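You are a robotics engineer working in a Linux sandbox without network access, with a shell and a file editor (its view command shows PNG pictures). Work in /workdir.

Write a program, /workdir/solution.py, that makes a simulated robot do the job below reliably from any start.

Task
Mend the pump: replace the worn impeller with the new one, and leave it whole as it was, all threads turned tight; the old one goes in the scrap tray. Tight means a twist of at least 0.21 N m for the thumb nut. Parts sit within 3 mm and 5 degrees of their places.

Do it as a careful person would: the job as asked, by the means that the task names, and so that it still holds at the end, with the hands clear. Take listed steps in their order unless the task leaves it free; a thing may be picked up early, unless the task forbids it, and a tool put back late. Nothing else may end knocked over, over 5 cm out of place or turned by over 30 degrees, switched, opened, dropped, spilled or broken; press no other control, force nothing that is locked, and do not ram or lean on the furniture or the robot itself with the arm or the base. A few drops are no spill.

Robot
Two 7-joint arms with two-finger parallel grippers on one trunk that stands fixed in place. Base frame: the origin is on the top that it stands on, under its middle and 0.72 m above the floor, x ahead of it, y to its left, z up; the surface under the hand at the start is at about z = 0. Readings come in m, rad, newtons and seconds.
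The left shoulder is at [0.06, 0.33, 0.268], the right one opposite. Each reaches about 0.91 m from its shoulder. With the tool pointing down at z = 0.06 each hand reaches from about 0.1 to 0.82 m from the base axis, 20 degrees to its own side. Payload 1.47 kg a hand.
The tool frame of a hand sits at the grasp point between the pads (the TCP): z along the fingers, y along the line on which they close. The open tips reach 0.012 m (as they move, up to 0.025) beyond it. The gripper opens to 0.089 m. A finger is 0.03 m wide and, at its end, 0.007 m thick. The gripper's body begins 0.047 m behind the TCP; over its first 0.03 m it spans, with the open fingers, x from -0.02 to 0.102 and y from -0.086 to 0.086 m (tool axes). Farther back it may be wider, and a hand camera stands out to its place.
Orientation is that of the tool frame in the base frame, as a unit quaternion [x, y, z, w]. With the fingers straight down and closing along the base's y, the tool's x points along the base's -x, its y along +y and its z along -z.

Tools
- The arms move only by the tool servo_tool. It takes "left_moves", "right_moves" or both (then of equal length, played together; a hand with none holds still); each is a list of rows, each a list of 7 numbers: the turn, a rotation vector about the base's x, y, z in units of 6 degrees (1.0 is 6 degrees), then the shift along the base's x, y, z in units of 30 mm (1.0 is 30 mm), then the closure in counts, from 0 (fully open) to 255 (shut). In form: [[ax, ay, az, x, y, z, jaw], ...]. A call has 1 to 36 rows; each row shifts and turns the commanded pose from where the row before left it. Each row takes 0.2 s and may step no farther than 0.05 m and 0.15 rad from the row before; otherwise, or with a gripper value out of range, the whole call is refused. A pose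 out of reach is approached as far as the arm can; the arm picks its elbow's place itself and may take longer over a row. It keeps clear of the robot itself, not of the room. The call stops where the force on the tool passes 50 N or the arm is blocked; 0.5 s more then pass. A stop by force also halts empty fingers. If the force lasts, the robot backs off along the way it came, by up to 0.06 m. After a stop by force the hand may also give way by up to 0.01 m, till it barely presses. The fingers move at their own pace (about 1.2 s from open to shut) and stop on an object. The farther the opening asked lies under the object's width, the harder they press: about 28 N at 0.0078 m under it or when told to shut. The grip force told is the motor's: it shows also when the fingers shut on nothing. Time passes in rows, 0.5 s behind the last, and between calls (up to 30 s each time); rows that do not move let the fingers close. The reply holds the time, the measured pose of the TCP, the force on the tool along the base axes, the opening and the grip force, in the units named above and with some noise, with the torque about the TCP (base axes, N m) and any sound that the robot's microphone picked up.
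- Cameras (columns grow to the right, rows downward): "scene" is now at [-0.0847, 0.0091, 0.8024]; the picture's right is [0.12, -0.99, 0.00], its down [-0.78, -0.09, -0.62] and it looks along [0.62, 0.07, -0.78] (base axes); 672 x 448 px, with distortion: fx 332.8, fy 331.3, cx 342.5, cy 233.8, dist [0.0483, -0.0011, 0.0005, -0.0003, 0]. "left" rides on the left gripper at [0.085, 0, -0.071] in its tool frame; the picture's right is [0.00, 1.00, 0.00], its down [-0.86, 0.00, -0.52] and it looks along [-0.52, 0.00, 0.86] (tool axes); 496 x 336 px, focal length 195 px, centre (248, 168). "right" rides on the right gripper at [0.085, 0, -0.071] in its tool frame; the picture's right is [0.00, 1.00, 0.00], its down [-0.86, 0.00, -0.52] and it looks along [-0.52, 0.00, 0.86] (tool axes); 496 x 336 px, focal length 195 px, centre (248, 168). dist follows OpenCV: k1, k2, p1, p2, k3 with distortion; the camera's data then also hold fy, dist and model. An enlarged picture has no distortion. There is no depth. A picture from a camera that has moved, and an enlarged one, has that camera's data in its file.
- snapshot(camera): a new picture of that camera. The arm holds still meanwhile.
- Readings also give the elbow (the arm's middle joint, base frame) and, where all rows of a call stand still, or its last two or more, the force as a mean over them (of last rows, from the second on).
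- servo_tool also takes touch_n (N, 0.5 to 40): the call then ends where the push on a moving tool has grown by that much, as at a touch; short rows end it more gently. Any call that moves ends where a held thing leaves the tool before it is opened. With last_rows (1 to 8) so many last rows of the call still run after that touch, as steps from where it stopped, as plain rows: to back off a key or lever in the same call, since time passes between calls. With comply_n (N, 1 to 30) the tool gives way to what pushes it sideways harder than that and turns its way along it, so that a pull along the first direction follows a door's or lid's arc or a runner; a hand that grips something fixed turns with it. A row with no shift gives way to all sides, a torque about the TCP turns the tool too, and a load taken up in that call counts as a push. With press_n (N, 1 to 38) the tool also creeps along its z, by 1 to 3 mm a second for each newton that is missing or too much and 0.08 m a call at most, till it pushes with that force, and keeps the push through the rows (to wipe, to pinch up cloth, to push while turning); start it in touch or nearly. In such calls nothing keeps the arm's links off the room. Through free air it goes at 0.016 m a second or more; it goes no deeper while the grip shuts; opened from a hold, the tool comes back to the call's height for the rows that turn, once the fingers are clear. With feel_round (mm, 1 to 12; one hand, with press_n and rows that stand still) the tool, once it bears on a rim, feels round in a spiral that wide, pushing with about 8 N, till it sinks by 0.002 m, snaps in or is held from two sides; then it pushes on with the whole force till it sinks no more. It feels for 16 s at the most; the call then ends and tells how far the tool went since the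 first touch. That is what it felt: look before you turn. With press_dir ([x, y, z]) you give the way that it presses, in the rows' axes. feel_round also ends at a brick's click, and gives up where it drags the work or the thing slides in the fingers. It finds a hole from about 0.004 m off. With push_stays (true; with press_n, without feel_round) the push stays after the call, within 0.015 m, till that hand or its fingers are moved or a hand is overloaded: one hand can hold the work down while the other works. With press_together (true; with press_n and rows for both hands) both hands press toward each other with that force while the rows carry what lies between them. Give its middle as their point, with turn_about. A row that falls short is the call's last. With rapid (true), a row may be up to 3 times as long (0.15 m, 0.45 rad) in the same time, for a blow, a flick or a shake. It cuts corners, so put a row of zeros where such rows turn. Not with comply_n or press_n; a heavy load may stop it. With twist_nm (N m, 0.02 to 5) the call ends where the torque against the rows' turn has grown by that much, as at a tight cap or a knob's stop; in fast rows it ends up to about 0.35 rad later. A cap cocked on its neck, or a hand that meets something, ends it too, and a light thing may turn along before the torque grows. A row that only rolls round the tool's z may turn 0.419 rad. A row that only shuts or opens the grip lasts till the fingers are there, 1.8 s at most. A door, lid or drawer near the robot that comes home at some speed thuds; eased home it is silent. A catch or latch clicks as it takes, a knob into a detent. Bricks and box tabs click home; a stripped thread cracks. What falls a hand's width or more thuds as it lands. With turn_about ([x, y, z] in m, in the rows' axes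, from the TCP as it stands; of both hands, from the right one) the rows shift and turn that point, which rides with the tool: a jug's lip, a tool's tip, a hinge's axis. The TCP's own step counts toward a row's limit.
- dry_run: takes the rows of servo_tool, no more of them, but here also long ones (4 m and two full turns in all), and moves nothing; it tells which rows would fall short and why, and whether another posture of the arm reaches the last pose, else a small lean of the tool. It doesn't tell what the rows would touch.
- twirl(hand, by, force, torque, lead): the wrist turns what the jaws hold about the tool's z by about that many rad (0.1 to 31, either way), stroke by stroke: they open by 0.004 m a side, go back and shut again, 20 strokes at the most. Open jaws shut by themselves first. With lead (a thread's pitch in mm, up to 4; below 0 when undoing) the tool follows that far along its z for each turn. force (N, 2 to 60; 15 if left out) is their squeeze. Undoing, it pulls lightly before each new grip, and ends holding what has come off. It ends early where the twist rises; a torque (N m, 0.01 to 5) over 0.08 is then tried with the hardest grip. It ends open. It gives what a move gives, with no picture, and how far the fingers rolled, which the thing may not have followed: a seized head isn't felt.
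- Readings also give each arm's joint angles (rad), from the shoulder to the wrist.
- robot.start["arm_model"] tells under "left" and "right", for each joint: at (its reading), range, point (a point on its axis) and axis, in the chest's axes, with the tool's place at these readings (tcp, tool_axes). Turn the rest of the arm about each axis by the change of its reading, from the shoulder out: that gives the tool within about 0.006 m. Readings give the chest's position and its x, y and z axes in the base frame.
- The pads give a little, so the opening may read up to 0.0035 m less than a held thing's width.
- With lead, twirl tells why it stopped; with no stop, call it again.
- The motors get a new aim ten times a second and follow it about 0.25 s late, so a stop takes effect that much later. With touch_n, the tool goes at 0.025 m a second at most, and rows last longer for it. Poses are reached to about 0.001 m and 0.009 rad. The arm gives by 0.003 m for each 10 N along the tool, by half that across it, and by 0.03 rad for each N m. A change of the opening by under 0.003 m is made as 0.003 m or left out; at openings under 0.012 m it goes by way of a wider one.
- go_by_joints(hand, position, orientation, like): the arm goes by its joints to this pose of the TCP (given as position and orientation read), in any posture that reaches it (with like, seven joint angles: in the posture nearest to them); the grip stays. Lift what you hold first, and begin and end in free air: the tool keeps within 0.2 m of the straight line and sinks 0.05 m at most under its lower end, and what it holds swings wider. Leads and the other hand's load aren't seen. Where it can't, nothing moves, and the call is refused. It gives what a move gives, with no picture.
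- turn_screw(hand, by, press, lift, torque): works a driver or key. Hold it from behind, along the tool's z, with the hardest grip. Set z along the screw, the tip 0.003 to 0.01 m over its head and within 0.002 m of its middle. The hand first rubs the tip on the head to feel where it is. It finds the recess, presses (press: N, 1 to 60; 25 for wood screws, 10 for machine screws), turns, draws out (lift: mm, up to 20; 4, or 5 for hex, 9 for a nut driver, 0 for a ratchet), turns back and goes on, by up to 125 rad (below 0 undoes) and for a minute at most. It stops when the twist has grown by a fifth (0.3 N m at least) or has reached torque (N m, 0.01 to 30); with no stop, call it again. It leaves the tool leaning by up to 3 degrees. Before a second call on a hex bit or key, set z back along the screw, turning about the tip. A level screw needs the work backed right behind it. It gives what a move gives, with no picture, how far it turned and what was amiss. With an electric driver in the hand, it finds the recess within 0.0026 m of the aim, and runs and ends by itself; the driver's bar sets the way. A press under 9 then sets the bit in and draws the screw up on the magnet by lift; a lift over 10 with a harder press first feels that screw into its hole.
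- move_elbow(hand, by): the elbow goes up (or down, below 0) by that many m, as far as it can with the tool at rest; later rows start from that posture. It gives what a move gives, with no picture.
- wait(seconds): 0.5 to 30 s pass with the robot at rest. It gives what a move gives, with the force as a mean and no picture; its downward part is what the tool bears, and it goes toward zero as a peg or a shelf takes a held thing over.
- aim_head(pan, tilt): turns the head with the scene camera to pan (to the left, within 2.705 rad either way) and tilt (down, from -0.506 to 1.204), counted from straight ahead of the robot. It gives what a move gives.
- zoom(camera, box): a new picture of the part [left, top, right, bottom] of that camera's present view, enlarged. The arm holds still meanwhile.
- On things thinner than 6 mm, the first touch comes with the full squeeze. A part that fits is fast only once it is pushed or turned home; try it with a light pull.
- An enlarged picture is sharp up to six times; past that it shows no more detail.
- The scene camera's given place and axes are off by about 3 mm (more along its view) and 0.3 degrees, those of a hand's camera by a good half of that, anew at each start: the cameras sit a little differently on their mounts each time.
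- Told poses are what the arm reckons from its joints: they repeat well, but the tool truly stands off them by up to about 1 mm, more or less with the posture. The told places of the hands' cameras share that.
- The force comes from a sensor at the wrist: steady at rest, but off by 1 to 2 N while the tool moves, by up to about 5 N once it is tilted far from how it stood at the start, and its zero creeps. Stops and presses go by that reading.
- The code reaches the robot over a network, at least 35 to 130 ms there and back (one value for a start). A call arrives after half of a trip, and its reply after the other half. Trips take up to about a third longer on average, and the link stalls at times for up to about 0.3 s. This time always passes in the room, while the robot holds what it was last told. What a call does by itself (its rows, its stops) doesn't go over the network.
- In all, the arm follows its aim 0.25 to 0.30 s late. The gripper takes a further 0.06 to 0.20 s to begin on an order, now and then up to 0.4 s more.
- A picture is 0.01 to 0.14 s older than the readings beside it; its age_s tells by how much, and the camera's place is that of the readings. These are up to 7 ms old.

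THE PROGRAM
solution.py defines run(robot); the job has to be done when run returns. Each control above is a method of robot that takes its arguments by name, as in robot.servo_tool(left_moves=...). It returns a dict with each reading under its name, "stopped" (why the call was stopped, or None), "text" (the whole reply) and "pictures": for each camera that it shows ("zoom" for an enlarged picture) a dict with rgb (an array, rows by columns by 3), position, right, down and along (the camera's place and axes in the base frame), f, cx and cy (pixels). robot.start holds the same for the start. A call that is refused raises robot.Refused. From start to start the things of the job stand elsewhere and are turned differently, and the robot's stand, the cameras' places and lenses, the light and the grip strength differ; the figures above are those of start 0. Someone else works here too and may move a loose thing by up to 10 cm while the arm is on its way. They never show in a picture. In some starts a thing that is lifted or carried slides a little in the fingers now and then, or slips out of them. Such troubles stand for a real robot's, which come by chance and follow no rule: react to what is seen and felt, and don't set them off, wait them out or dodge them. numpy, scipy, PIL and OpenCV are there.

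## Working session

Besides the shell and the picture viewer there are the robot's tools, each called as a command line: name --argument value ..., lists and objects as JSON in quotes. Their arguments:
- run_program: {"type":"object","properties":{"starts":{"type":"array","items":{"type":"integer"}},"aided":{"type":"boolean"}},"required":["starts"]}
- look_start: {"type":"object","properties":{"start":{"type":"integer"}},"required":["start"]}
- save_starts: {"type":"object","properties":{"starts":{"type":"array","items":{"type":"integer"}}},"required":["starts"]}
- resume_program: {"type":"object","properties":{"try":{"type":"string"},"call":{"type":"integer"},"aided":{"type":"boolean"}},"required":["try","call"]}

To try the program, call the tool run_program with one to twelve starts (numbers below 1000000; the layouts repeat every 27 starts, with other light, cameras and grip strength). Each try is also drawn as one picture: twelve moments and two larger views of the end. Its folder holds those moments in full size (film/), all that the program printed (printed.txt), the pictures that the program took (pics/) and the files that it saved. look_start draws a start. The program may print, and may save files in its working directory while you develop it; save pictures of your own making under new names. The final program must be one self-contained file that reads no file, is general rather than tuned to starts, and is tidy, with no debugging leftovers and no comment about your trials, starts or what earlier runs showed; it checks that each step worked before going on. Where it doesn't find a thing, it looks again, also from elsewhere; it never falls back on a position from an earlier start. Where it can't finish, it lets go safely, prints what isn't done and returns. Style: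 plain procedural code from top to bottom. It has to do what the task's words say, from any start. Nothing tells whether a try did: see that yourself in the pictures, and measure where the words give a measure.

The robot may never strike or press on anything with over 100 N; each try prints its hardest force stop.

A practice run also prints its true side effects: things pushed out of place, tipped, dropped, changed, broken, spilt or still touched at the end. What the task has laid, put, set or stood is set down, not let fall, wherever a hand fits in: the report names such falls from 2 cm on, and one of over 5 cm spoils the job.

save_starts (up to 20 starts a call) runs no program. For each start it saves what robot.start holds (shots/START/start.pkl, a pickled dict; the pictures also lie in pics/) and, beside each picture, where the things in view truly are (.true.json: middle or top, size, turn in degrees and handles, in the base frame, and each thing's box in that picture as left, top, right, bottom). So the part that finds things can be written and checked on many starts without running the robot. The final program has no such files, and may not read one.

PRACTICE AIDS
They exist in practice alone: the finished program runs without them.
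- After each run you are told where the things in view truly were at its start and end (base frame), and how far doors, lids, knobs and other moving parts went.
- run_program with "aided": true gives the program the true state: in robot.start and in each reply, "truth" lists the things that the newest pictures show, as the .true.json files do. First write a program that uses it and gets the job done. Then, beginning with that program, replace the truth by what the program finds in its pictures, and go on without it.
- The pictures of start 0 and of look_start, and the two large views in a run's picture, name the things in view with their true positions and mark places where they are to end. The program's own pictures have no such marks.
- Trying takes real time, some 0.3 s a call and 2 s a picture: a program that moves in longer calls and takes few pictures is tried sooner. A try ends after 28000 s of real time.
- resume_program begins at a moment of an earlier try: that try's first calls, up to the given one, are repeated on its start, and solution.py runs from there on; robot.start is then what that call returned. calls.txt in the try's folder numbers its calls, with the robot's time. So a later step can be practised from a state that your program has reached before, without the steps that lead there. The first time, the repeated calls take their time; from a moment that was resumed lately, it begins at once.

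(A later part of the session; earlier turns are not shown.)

```bash
cd /workdir/dev; cat p4_find.py
```

```text
# ---------------------------------------------------------------- finding things

def likeliest(sights):
    return max(sights, key=lambda sight: sight[0], default=(0.0, None, None))


def patches(view, mask, height, sizes):
    """Places, at this height, of the patches of a mask that are of a size between these two."""
    _, _, stats, middles = cv2.connectedComponentsWithStats(mask.astype(np.uint8))
    places = [back_project(view, middle, height) for middle in middles[1:]]
    return [place for place, area in zip(places, stats[1:, cv2.CC_STAT_AREA])
            if sizes[0] < np.sqrt(area) * pixel_size(view, place) < sizes[1] and apart(place) < 1.1]


def spot_pump(views):
    """Score, place and yaw of the likeliest pair of red nuts with the cover between them."""
    sights = []
    for view in views:
        for a, b in combinations(patches(view, is_red(view.lab), NUT.seat + 0.012, (0.013, 0.04)), 2):
            if abs(apart(a, b) - 2 * STUD_OFFSET) < 0.014:
                places = lattice((a + b) / 2 * [1, 1, 0] + COVER.seat * UP, 0.006, 0.002)
                score, at, _ = best_match(view, PUMP, places, [upright(bearing(a - b))], 0.002)
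                sights.append((score, at, bearing(a - b)))
    return likeliest(sights)


def bare_bench(view, cells):
    """The pixels that show bare bench, and its colour; most of these map cells are taken to be bare."""
    smooth = cv2.GaussianBlur(view.lab, (0, 0), 1.2)
    points = GRID[cells][::7]
    pixels = project(view, points)
    x, y = pixels[in_frame(view, pixels) & ~view.hidden(points)].astype(int).T
    if len(x) < 20:
        return np.zeros(smooth.shape[:2], bool), np.median(smooth, (0, 1))
    colour = np.median(smooth[y, x], 0)
    slope = np.sqrt((np.array(np.gradient(smooth, axis=(0, 1))) ** 2).sum((0, -1)))
    alike = (np.linalg.norm(smooth[..., 1:] - colour[1:], axis=-1) < 6) & (abs(smooth[..., 0] / colour[0] - 0.95) < 0.3)
    regions, _ = ndimage.label(ndimage.binary_opening(alike & (slope < 1.1), iterations=2))
    votes = np.bincount(regions[y, x], minlength=regions.max() + 1)
    votes[0] = 0
    return (votes > 0.08 * len(x))[regions], colour


def mapped(view, mask, height=0.0):
    """A mask of pixels, laid onto the map at this height."""
    pixels = project(view, GRID + height * UP)
    return (sample(mask.astype(np.float32), pixels) > 0.5) & in_frame(view, pixels)


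def on_map(image, points):
    cells = np.round((points[..., :2] - GRID[0, 0, :2]) / CELL).astype(int)
    cells = np.clip(cells, 0, np.array(image.shape) - 1)
    return image[cells[..., 0], cells[..., 1]]


def spot_tray(job, views):
    """Score, place and yaw of the likeliest yellow square with bench round it."""
    evidence = np.zeros(GRID.shape[:2])
    for view in views:
        yellow, bare = is_yellow(view.lab), bare_bench(view, job.bare)[0]
        evidence += mapped(view, yellow, TRAY_FLOOR) & mapped(view, yellow, TRAY_RIM - 0.003)
        evidence -= 9 * (mapped(view, bare) | mapped(view, bare, TRAY_RIM))
    evidence = np.sign(evidence)
    offsets = lattice(np.zeros(3), 0.14, CELL).reshape(57, 57, 3).transpose(1, 0, 2)
    best = (0.0, None, None)
    for yaw in np.radians(np.arange(0, 90, 6)):
        size = abs(offsets @ upright(yaw).as_matrix()).max(-1) - TRAY_WIDTH / 2
        inside, around = size < -0.002, (size > 0) & (size < 0.02)
        scores = cv2.filter2D(evidence, -1, inside / inside.sum() - 0.4 * around / around.sum())
        scores[apart(GRID, job.pump.at) > 0.5] = 0
        cell = np.unravel_index(scores.argmax(), scores.shape)
        if scores[cell] > best[0]:
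            best = (scores[cell], GRID[cell].copy(), yaw)
    return best


def coloured_like(view, part, bench, shaded=False):
    """The pixels that could belong to this part; white in the shade looks grey."""
    if part.colour == "red":
        return is_red(view.lab)
    if part.colour == "brown":
        return is_brown(view.lab)
    neutral = np.linalg.norm(view.lab[..., 1:] - bench[1:], axis=-1) < 18
    return neutral & (view.lab[..., 0] > bench[0] * (1.1 if part.colour == "white" and not shaded else 0.7))


def share_of(view, mask, points):
    """For each row of points, the share of them that the mask covers."""
    chunks = np.array_split(project(view, points), 1 + len(points) // 10000)
    return np.concatenate([sample(mask.astype(np.float32), chunk).mean(1) for chunk in chunks])


def spot_part(job, views, part, around, span):
    """Score, place and yaw of the likeliest sight of a part that stands on the bench."""
    kind, sights = part.kind, []
    free = lattice(around * [1, 1, 0], span, 0.003)
    for middle in (job.pump.at, POLE, *SHOULDER.values()):
        free = free[apart(free, middle) > 0.055 + min(kind.radius, 0.053)]
    for place in part.not_at + [other.at for other in job.parts if other is not part and not other.lost]:
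        free = free[apart(free, place) > 0.02]
    circle = np.array([level(angle) for angle in np.arange(12) * np.pi / 6]) * min(kind.radius, 0.05)
    body = np.concatenate([0.7 * circle + 0.3 * kind.height * UP, 0.15 * circle + kind.height * UP])
    for view in views:
        places = free[in_frame(view, project(view, free))]
        if len(places) == 0:
            continue
        bare, bench = bare_bench(view, job.bare)
        coloured = share_of(view, coloured_like(view, part, bench), places[:, None] + body)
        alone = share_of(view, bare, places[:, None] + circle * (1.3 + 0.015 / kind.radius))
        looks = 0.3 * np.minimum(coloured / 0.6, 1) + 0.2 * np.minimum(alone / 0.4, 1) - 0.2
        likely = np.argsort(-looks)[:max((looks > 0.1).sum(), 1)]
        shape = PLATE if kind is COVER else kind
        field = edge_field(view, kind, max(0.8, 0.0016 / pixel_size(view, around)))
        scores = outline_scores(view, field, shape, places[likely], upright(0.0)) + looks[likely]
        at, turn = places[likely[scores.argmax()]], upright(0.0)
        if kind is COVER:
            turns = [upright(yaw) for yaw in np.radians(np.arange(0, 180, 3))]
            _, at, turn = best_match(view, COVER, lattice(at, 0.006, 0.002), turns, 0.003)
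        sights.append((scores.max(), at, yaw_of(turn)))
    return likeliest(sights)


def vantages(job, hand, around):
    """Take a hand, high over the bench, to one place after another from where it sees `around`."""
    offset = around - SHOULDER[hand]
    azimuth, radius = np.clip(bearing(offset), -1.6, 1.6), np.clip(apart(offset), 0.3, 0.52)
    for swing, farther, spin in ((-0.2, 0.0, -1.6), (0.2, 0.0, 1.6), (0.0, 0.08, 0.0), (0.0, -0.08, -2.5 * SIDE[hand])):
        take_hand(job, hand)
        vantage = pose_of(hand, [azimuth + swing, max(radius + farther, 0.3), LOOKOUT, spin, 0.0])
        poses = route(hand, present_stance(job, hand), vantage, LOOKOUT)
        if can_follow(job, hand, poses):
            job.jaw[hand] = 0.0
            follow(job, hand, poses)
            yield hand


def hands_for(job, place):
    """Both hands, first the one at work unless the place is far from it."""
    return sorted(SIDE, key=lambda hand: max(apart(place, SHOULDER[hand]), 0.6) - 0.05 * (hand == job.hand))


def look_around(job, around):
    """Views of a place, one after the other: from the hands high above it, and from the head."""
    for hand in hands_for(job, around):
        for _ in vantages(job, hand, around):
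            yield snapshot(job, hand)
        park(job, hand)
        call(job, "aim_head", pan=float(np.clip(bearing(around), -1.3, 1.3)),
             tilt=float(min(np.arctan2(0.8, apart(around) + 0.08), 1.2)))
        yield snapshot(job, "scene")


def search(job, name, spot, enough, around, views):
    """The place and yaw that `spot` finds in these views, or else in a new one."""
    for seen in chain([views], ([view] for view in look_around(job, around))):
        score, at, yaw = spot(seen)
        if score >= enough:
            return at, yaw
    raise Setback(f"the {name} is not to be seen")


def find_tray(job, views):
    at, job.tray.yaw = search(job, "scrap tray", lambda seen: spot_tray(job, seen), 0.55, job.pump.at, views)
    job.tray.at = at + TRAY_FLOOR * UP


def in_tray(job, at, margin=0.0):
    return abs(upright(job.tray.yaw).inv().apply(at - job.tray.at)[:2]).max() < TRAY_WIDTH / 2 - margin


def place_pump(job, pump):
    """Work out from the pump's place where each part sits on it."""
    job.pump = pump
    ear = STUD_OFFSET * level(pump.yaw)
    for part, offset in zip(job.parts, (ear, -ear, 0, 0, 0)):
        part.seat[:] = pump.at * [1, 1, 0] + offset + part.kind.seat * UP


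def survey(job):
    """Swing the arms out of the way, and find the pump, the bare bench, the tray and the new impeller."""
    pictures = job.robot.start["pictures"]
    views = [view_of(pictures["scene"])] + [hand_view(job, hand, pictures[hand]) for hand in SIDE]
    for hand in SIDE:
        park(job, hand)
    views.append(snapshot(job, "scene"))
    at, job.cover.yaw = search(job, "pump", spot_pump, 0.45, np.array([0.4, 0.0, 0.0]), views)
    place_pump(job, SimpleNamespace(at=at, yaw=job.cover.yaw))
    job.bare = abs(apart(GRID, at) - 0.17) < 0.07
    job.bare = np.any([mapped(view, bare_bench(view, job.bare)[0]) for view in views], axis=0)
    find_tray(job, views)
    job.new.at, _ = search(job, job.new.name, lambda seen: spot_part(job, seen, job.new, at, 0.4), 0.8, at, views)
    known = (apart(GRID, at) < 0.13) | (apart(GRID, job.tray.at) < 0.125) | (apart(GRID, job.new.at) < 0.07)
    job.headroom = CELL * ndimage.distance_transform_edt(ndimage.binary_closing(job.bare | known, iterations=3))


# ---------------------------------------------------------------- finding a part that fell or was moved

def marks(job, view, part, around):
    """Per pixel, how surely it shows the part's colour or, of the cover, its dark bore."""
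    def blurred(mask, size):
        return cv2.GaussianBlur(mask.astype(np.float32), (0, 0), size / pixel_size(view, around))

    bare, bench = bare_bench(view, job.bare)
    if part.kind is COVER:
        bore = view.lab[..., 0] < 0.7 * bench[0]
        return 1.3 * (blurred(bore, 0.004) - blurred(bore, 0.018))
    return blurred(coloured_like(view, part, bench, shaded=True) & ~bare, 0.004)


def marked_points(kind, tilt):
    """Points of a part that show its mark from above when it lies at this tilt; the first is the surest."""
    if kind is IMPELLER:
        disc = [0.027 * level(angle) + 0.003 * UP for angle in np.arange(8) * np.pi / 4]
        return np.array([0.008 * UP, 0.022 * UP, 0.028 * UP, 0.034 * UP, *disc])
    return np.array([UP * (kind.waist if kind is NUT else kind.height * (tilt < np.pi / 2))])


def marked_places(job, views, strengths, part, around):
    """Places near `around`, and not on the other parts, where all views show the part's mark."""
    step = 0.002 if part.kind is NUT else 0.003
    places = lattice(around * [1, 1, 0], 0.08, step) + np.arange(0.005, 0.14, step)[:, None, None] * UP
    sure = np.ones(places.shape[:2], bool)
    for view, strength in zip(views, strengths):
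        pixels = project(view, places)
        sure &= (sample(strength, pixels) > 0.55) & in_frame(view, pixels)
    for other in job.parts:
        if other is not part and other.colour == part.colour and not other.lost:
            sure &= np.linalg.norm(places - other.at - other.kind.waist * UP, axis=-1) > 1.6 * other.kind.radius
    places = places[sure]
    return places[::1 + len(places) // 12000]


def could_rest(job, kind, fit):
    """Whether a part could lie so: neither in the bench, nor in the air clear of the pump and the tray."""
    lowest = fit.at[2] + min(fit.turn.apply([x, 0, z])[2] - radius * np.sin(tilt_of(fit.turn))
                             for x, z, radius, _ in kind.rings)
    propped = apart(fit.at, job.pump.at) < 0.14 or in_tray(job, fit.at, -0.05)
    return -0.01 < lowest < (SPOUT_TOP + 0.01 if propped else 0.03)


def fit_lying(job, views, part, around):
    """Find a part in two views, whichever way it lies. Gives None if nothing has its colour."""
    def covered(places, turn):
        points = places[:, None] + turn.apply(marked_points(part.kind, tilt_of(turn)))
        return np.min([share_of(view, (2 * strength).clip(0, 1), points)
                       for view, strength in zip(views, strengths)], axis=0)

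    strengths = [marks(job, view, part, around) for view in views]
    marked = marked_places(job, views, strengths, part, around)
    if len(marked) == 0:
        return None
    shape = PLATE if part.kind is COVER else part.kind
    fields = [edge_field(view, shape, max(1.0, 0.06 * part.kind.width / pixel_size(view, around))) for view in views]
    guesses, steps = [], 12 if part.kind is NUT else 18
    for tilt in np.linspace(0, np.pi, steps + 1):
        for yaw in np.linspace(0, 2 * np.pi, max(1, round(2 * steps * np.sin(tilt))), endpoint=False):
            turn = Rot.from_euler("ZY", [yaw, tilt])
            places = marked - turn.apply(marked_points(part.kind, tilt)[0])
            cover = covered(places, turn)
            places, cover = places[cover > cover.max() - 0.1], cover[cover > cover.max() - 0.1]
            scores = np.array([outline_scores(view, field, shape, places, turn) for view, field in zip(views, fields)])
            guesses.append((scores.max(1).sum() + cover.max(), places[scores.sum(0).argmax()], turn))
    fits = []
    for _, at, turn in sorted(guesses, key=lambda guess: -guess[0])[:6]:
        fit = fit_outline(views, shape, at, turn, np.array([0.005, 0.005, 0.005, 0.1, 0.1, 0.1]),
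                          np.array([0.001, 0.001, 0, 0, 0, 0]))
        fit.share *= covered(fit.at[None], fit.turn)[0] ** 2 * could_rest(job, shape, fit)
        if part.kind is COVER:
            turns = [fit.turn * upright(yaw) for yaw in np.radians(np.arange(0, 180, 2))]
            fit.turn = best_match(remounted(views[0], fit.mount), COVER, fit.at[None], turns, 0.003)[2]
        fits.append(fit)
    return max(fits, key=lambda fit: fit.share)


def examine(job, part, around):
    """Look at a place from several sides; gives the part's place and turn if it lies there, else None."""
    views, fits = [], []
    for hand in islice(chain(*[vantages(job, hand, around) for hand in hands_for(job, around)]), 4):
        view = close_up(job, hand, around * [1, 1, 0] + 0.04 * UP, part.kind.radius + 0.07)
        for other in views:
            fit = fit_lying(job, [other, view], part, around)
            if fit and fit.share > 0.6:
                return fit
            fits += [fit] if fit and fit.share > 0.47 else []
        views.append(view)
    return max(fits, key=lambda fit: fit.share, default=None)


def stray_places(job, view, part):
    """Places on the bench that show the part's mark and where no other part stands, the nearest first."""
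    known = [other.at + other.kind.waist * UP for other in job.parts if other is not part and not other.lost]
    bench = ndimage.binary_dilation(job.bare | (job.headroom > 0), iterations=8)
    sizes = (0.035, 0.09) if part.kind is IMPELLER else (0.012, 0.04)
    places = [place for place in patches(view, marks(job, view, part, part.at) > 0.55, part.kind.waist, sizes)
              if on_map(bench, place) and all(apart(place, shoulder) > 0.065 for shoulder in SHOULDER.values())
              and all(apart(back_project(view, project(view, place), at[2]), at) > 0.02 for at in known)]
    return sorted(places, key=lambda place: apart(place, part.at))


def locate(job, part):
    """The place and turn of a part that is not where it was."""
    examined = []
    for view in look_around(job, part.at):
        places, fits = stray_places(job, view, part), []
        if part.kind is not NUT:
            score, at, yaw = spot_part(job, [view], part, part.at, 0.3)
            if score >= 0.8:
                return SimpleNamespace(at=at, turn=upright(yaw))
            places = [part.at] * bool(part.not_at) + [at] * int(score > 0.55) + [part.at] + places
        for place in places:
            if all(apart(place, other) > 0.04 for other in examined) and len(fits) < 2:
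                examined.append(place)
                fit = examine(job, part, place)
                if fit and fit.share > 0.6:
                    return fit
                fits += [fit] if fit else []
        if fits:
            return max(fits, key=lambda fit: fit.share)
    raise Setback(f"the {part.name} is not to be seen")
```

```bash
cd /workdir/dev; cat p5_plan.py
```

```text
# ---------------------------------------------------------------- choosing a hand, a grip and a place

def grip_for(kind, lean, heading=0.0):
    """The tool's pose in the frame of the upright part that it holds."""
    turn = attitude(heading, lean)
    return (kind.tips + HALF_FINGER * abs(np.sin(lean))) * UP - TIP * turn.apply(UP), turn


def holding(grip, foot, yaw):
    """The tool's pose when the part stands at `foot`."""
    return foot + upright(yaw).apply(grip[0]), upright(yaw) * grip[1]


def held_at(job, hand, part):
    """The place and turn of the part in the hand."""
    position, turn = tool_pose(job, hand)
    own = turn * part.grip[1].inv()
    return position - own.apply(part.grip[0]), own


def pump_shape(job):
    """The pump as upright cylinders (place, radius, top); its outlet may be on either side."""
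    outlet = upright(job.pump.yaw).apply(np.concatenate([OUTLET, -OUTLET]))
    things = [(job.pump.at, 0.053, COVER.seat)] + [(job.pump.at + point, 0.01, 0.068) for point in outlet]
    for nut in job.nuts:
        things += [(nut.seat, 0.018, COVER.seat), (nut.seat, 0.003, STUD_TOP)]
    return things


def obstacles(job, part, foot):
    """Upright cylinders (x, y, radius, top) that a hand must keep clear of with the part at `foot`."""
    things = [(shoulder, 0.065, 0.34) for shoulder in SHOULDER.values()] + [(POLE, 0.06, 1.0)]
    astray = apart(foot, part.seat) > 0.005
    if astray:
        things += pump_shape(job) + [(job.pump.at, 0.09, 0.008)]
    for other in job.parts:
        if other is not part and not other.lost and (astray or not other.seated):
            radius = 0.053 if other.kind is COVER and other.seated else other.kind.radius
            things += [(other.at, radius, other.at[2] + other.kind.tips - 0.005),
                       (other.at, other.kind.width / 2, other.at[2] + other.kind.height)]
    if in_tray(job, foot, -0.02):
        rim = [level(angle) / abs(level(angle)).max() for angle in np.arange(96) * np.pi / 48]
        things += [(job.tray.at + point, 0.003, TRAY_RIM) for point in upright(job.tray.yaw).apply(rim) * 0.073]
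    else:
        things.append((job.tray.at, 0.09, TRAY_RIM))
    return np.array([[*at[:2], radius, top] for at, radius, top in things])


def efforts(job, hand, part, grip, foot, yaws):
    """How awkward it is to hold the part at `foot` at each yaw; 0 is easy, over 15 not worth a try."""
    turned = Rot.from_rotvec(np.outer(yaws, UP))
    positions, axes = foot + turned.apply(grip[0]), (turned * grip[1]).as_matrix()
    shape = HAND_SHAPE[:, :3].copy()
    shape[:4, 1] += np.sign(shape[:4, 1]) * (part.pinch.width - NUT.width) / 2
    shape[:4, 2] += tip_reach(part.pinch.width) - TIP
    balls = positions[:, None] + (axes @ shape.T).transpose(0, 2, 1)

    wrists = balls[:, -1] - SHOULDER[hand]
    reach = np.hypot(apart(wrists) - 0.076, wrists[:, 2])
    effort = np.maximum(0.24 - reach, reach - 0.56).clip(0) / 0.03 + 20 * ((reach < 0.14) | (reach > 0.645))

    (heading, lean), azimuth = heading_and_lean(grip[1]), bearing(foot - SHOULDER[hand])
    headings = yaws + heading
    spins = abs(wrap(headings - azimuth - SIDE[hand] * SPIN_MIDDLE))
    effort += 0.1 * spins + (spins - 2.0).clip(0) * 2 + 20 * (spins > SPIN_LIMIT)
    effort += 15 * (axes[:, :, 2] @ level(azimuth) - 0.6).clip(0)     # in line with the forearm, the wrist flips
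    for place, bad_heading in job.snags:
        effort += 5 * (apart(place, positions) < 0.05) * np.exp(-(wrap(headings - bad_heading) / 0.5) ** 2)

    things = obstacles(job, part, foot)
    gaps = np.hypot((apart(balls[:, :, None], things) - things[:, 2]).clip(0),
                    (balls[:, :, None, 2] - things[:, 3]).clip(0)).min(-1) - HAND_SHAPE[:, 3]
    effort += ((0.025 - gaps).clip(0) / 0.01).sum(1) + 10 * (gaps < -0.003).any(1)
    low = np.sin(lean) ** 4
    off_bench = (HAND_SHAPE[:, 3] * (1 + low) + 0.02 - on_map(job.headroom, balls)).clip(0).sum(1)
    return effort + off_bench * (10 + 100 * low)


def yaws_for(job, hand, part, foot):
    """The ways round that the part may be put at `foot`. One that is still to be turned over goes crosswise."""
    if part.lost:
        return bearing(foot - SHOULDER[hand]) + np.array([-1.9, -1.6, -1.3, 1.3, 1.6, 1.9])
    if part.pinch is COVER:
        return (job.pump.yaw if foot is part.seat else part.yaw) + np.array([0, np.pi])
    return HEADINGS


def way_to(job, hand, part, grip, foot, first=()):
    """The easiest yaw at which the hand can bring the part to `foot` after the poses `first`, or None."""
    yaws = yaws_for(job, hand, part, foot)
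    start = stance_of(hand, first[-1], SIDE[hand] * SPIN_MIDDLE) if first else present_stance(job, hand)
    turning = abs(wrap(yaws + heading_and_lean(grip[1])[0] - start[0] - start[3]))
    effort = efforts(job, hand, part, grip, foot, yaws) + turning * (1.5 if part.kind is COVER else 0.3)
    for k in np.argsort(effort)[:12]:
        onward = route(hand, start, holding(grip, foot, yaws[k]), travel_height(job, part))
        if effort[k] < 15 and can_follow(job, hand, [*first, *onward]):
            return yaws[k]
    return None


def way_down(job, hand, grasp):
    """Poses that lead the open hand over a grasp and down to it."""
    return route(hand, present_stance(job, hand), raised(grasp, HOVER), travel_height(job)) + [grasp]


def by_hand(job, options):
    """The options (cost, hand, ...) in order of cost, hand by hand; each hand is made ready in its turn."""
    options = sorted(options, key=lambda option: option[0])
    for hand in dict.fromkeys(option[1] for option in options):
        take_hand(job, hand)
        yield from [option[1:] for option in options if option[1] == hand][:40]


def choose_grasp(job, part, goal):
    """A hand, grip and yaw to take the part with and, if there is a goal, to bring it there; or None."""
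    straight = goal is part.seat or (part.seated and part.kind is not IMPELLER)
    options, dead_ends = [], set()
    for hand, lean in product(SIDE, (0.0,) if straight else part.kind.leans):
        grip = grip_for(part.kind, lean)
        headings = yaws_for(job, hand, part, part.at.copy())
        effort = efforts(job, hand, part, grip, part.at, headings)
        effort += 3 * abs(lean) + 2 * (hand != job.hand) + 2 * (hand not in job.mount)
        if goal is not None:
            effort += efforts(job, hand, part, grip, goal, yaws_for(job, hand, part, goal)).min()
        options += [(cost, hand, lean, heading) for cost, heading in zip(effort, headings) if cost < 17]
    for hand, lean, heading in by_hand(job, options):
        yaw = part.yaw if part.kind is COVER else heading
        grip = grip_for(part.kind, lean, heading - yaw)
        poses = way_down(job, hand, holding(grip, part.at, yaw))
        if (hand, lean) not in dead_ends and can_follow(job, hand, poses):
            if goal is None or way_to(job, hand, part, grip, goal, poses) is not None:
                return hand, grip, yaw
            dead_ends.add((hand, lean))
    return None


def free_spots(job, hand, part):
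    """Places on the bare bench for the part in this hand, the handiest first."""
    spots = GRID[::3, ::3].reshape(-1, 3)
    spots = spots[(apart(spots, job.pump.at) < 0.4) & (apart(spots, job.tray.at) > 0.1)]
    room = np.minimum(on_map(CELL * ndimage.distance_transform_edt(job.bare), spots), on_map(job.headroom, spots))
    things = np.vstack([obstacles(job, part, np.zeros(3))] + [[*at[:2], 0.03, 0] for at, _ in job.snags])
    room = np.minimum(room, (apart(spots[:, None], things) - things[:, 2]).min(1)) - part.kind.radius
    goal = job.tray.at if part is job.worn else part.seat
    cost = apart(spots, part.seat) + 3 * ((0.12 if part.lost else 0.05) - room).clip(0) + 10 * (room < 0.015)
    cost += sum(2 * (0.3 - apart(spots, column)).clip(0) for column in (POLE, *SHOULDER.values()))
    if part.kind is NUT and job.worn.seated:     # nothing heavy is to be carried over a nut
        for end in (job.tray.at, job.new.at, *free_spots(job, hand, job.cover)[:1]):
            cost += 3 * (0.09 - np.minimum(off_line(spots, job.pump.at, end), apart(spots, end) - 0.04)).clip(0)

    def effort_at_goal(user):
        return 2 * (user != hand) + min(efforts(job, user, part, grip_for(part.kind, lean), goal, HEADINGS).min()
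                                        + 3 * abs(lean) for lean in (part.kind.leans if part is job.worn else (0.0,)))

    for user in {hand, min(SIDE, key=effort_at_goal)}:
        cost += 3 * (abs(apart(spots, SHOULDER[user]) - 0.46) - (0.06 if part.lost else 0.13)).clip(0)
    chosen = []
    for k in np.argsort(cost):
        if cost[k] < 10 and len(chosen) < 16 and (apart(spots[chosen], spots[k]) > 0.05).all():
            chosen.append(k)
            cost[k] += 0.05 * efforts(job, hand, part, part.grip, spots[k], yaws_for(job, hand, part, spots[k])).min()
    return spots[sorted(chosen, key=lambda k: cost[k])]


def waist_height(kind, tilt):
    """How high a part's waist is as it stands upright, lies on its side or stands on its head."""
    return np.interp(tilt, [0, np.pi / 2, np.pi], [kind.waist, kind.radius, kind.height - kind.waist])


def righting_grips(kind, tilt):
    """Ways to take a part that lies at this tilt and to set it down, upright if one move will do it.

    Each way has a cost, the camera's side (0: the one that the part's top points to, pi: the other),
    the grip about the waist, the grip about the spot under it once it is set down, and the tilt then.
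    """
    def over_corner(lean, ahead, depth):
        return HALF_FINGER * abs(np.sin(lean)) + ahead * np.sin(lean) + depth * np.cos(lean)

    ends = (0.0, np.pi / 2, np.pi) if kind is NUT else (0.0,)
    for side, end, put_lean, ahead in product((0.0, np.pi), ends, LEANS, (0.0, -0.006, 0.006, -0.011, 0.011)):
        take_lean = put_lean - np.cos(side) * (tilt - end)
        if -0.56 < take_lean < 1.12:
            lean, room = (take_lean, waist_height(kind, tilt)) if kind is NUT else (put_lean, kind.waist)
            depth = min(0.012, (room - kind.tips - over_corner(lean, ahead, 0.0)) / np.cos(lean))
            height = max(waist_height(kind, end), over_corner(put_lean, ahead, depth))
            fall = height - waist_height(kind, end)
            if depth > 0.002 and fall < 0.009:
                take, put, pinch = attitude(0.0, take_lean), attitude(0.0, put_lean), [ahead, 0, TIP - depth]
                cost = 9 * end + 2 * (abs(take_lean) + abs(put_lean)) + 100 * abs(ahead) + 400 * (fall - depth)
                yield cost, side, (-take.apply(pinch), take), (height * UP - put.apply(pinch), put), end


def edge_reach(edge):
    """The point of an edge pinch in the tool's frame."""
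    return (tip_reach(edge.width) - EDGE_DEPTH) * UP


def turning_grips(kind, tilt):
    """Ways like those of `righting_grips` to take an overturned part by its edge and stand it on the far edge."""
    edge, reach = kind.edge, edge_reach(kind.edge)
    for side, take_lean in product((0.0, np.pi), LEANS):
        put_lean = take_lean + np.cos(side) * (tilt - ON_EDGE)
        if edge.least_lean < put_lean < 1.45:
            take, put = attitude(0.0, take_lean), attitude(0.0, put_lean)
            pinch = (kind.radius - edge.arm * np.cos(ON_EDGE)) * level(side) + edge.arm * np.sin(ON_EDGE) * UP
            cost = 2 * (take_lean ** 2 + put_lean ** 2)
            yield cost, side, (-take.apply(reach), take), (pinch - put.apply(reach), put), 0.0


def handles(part, turn):
    """The points that a part, turned so, can be pinched at; each with the sides that its top leans to, and its tilt."""
    if part.pinch is COVER.edge:
        ears = zip((1, -1), turn.apply([[1, 0, 0], [-1, 0, 0]]))
        return [(part.pinch.point * [end, 1, 1], np.array([bearing(ear)]), np.pi - np.arcsin(ear[2]))
                for end, ear in ears]
    sides = HEADINGS if np.sin(tilt_of(turn)) < 0.01 else np.array([bearing(turn.apply(UP))])
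    return [(part.pinch.point if part.pinch.arm else part.kind.waist * UP, sides, tilt_of(turn))]


def choose_righting(job, part, lying):
    """A hand, a point of the part, a heading, two grips and the final tilt for setting down a part that lies so."""
    overturned = part.kind is not NUT and tilt_of(lying.turn) > ON_EDGE + 0.1
    part.pinch, options = part.kind.edge if overturned else part.kind, []
    for hand, (point, sides, tilt) in product(SIDE, handles(part, lying.turn)):
        for cost, side, take, put, end in (turning_grips if overturned else righting_grips)(part.kind, tilt):
            effort = efforts(job, hand, part, take, lying.at + lying.turn.apply(point), sides + side)
            options += [(cost + own + 2 * (hand != job.hand), hand, point, heading, take, put, end)
                        for own, heading in zip(effort, sides + side) if own < 22]
    for hand, point, heading, take, put, end in by_hand(job, options):
        if can_follow(job, hand, way_down(job, hand, holding(take, lying.at + lying.turn.apply(point), heading))):
            return hand, point, heading, take, put, end
    raise Setback(f"neither hand can get at the {part.name}")
```

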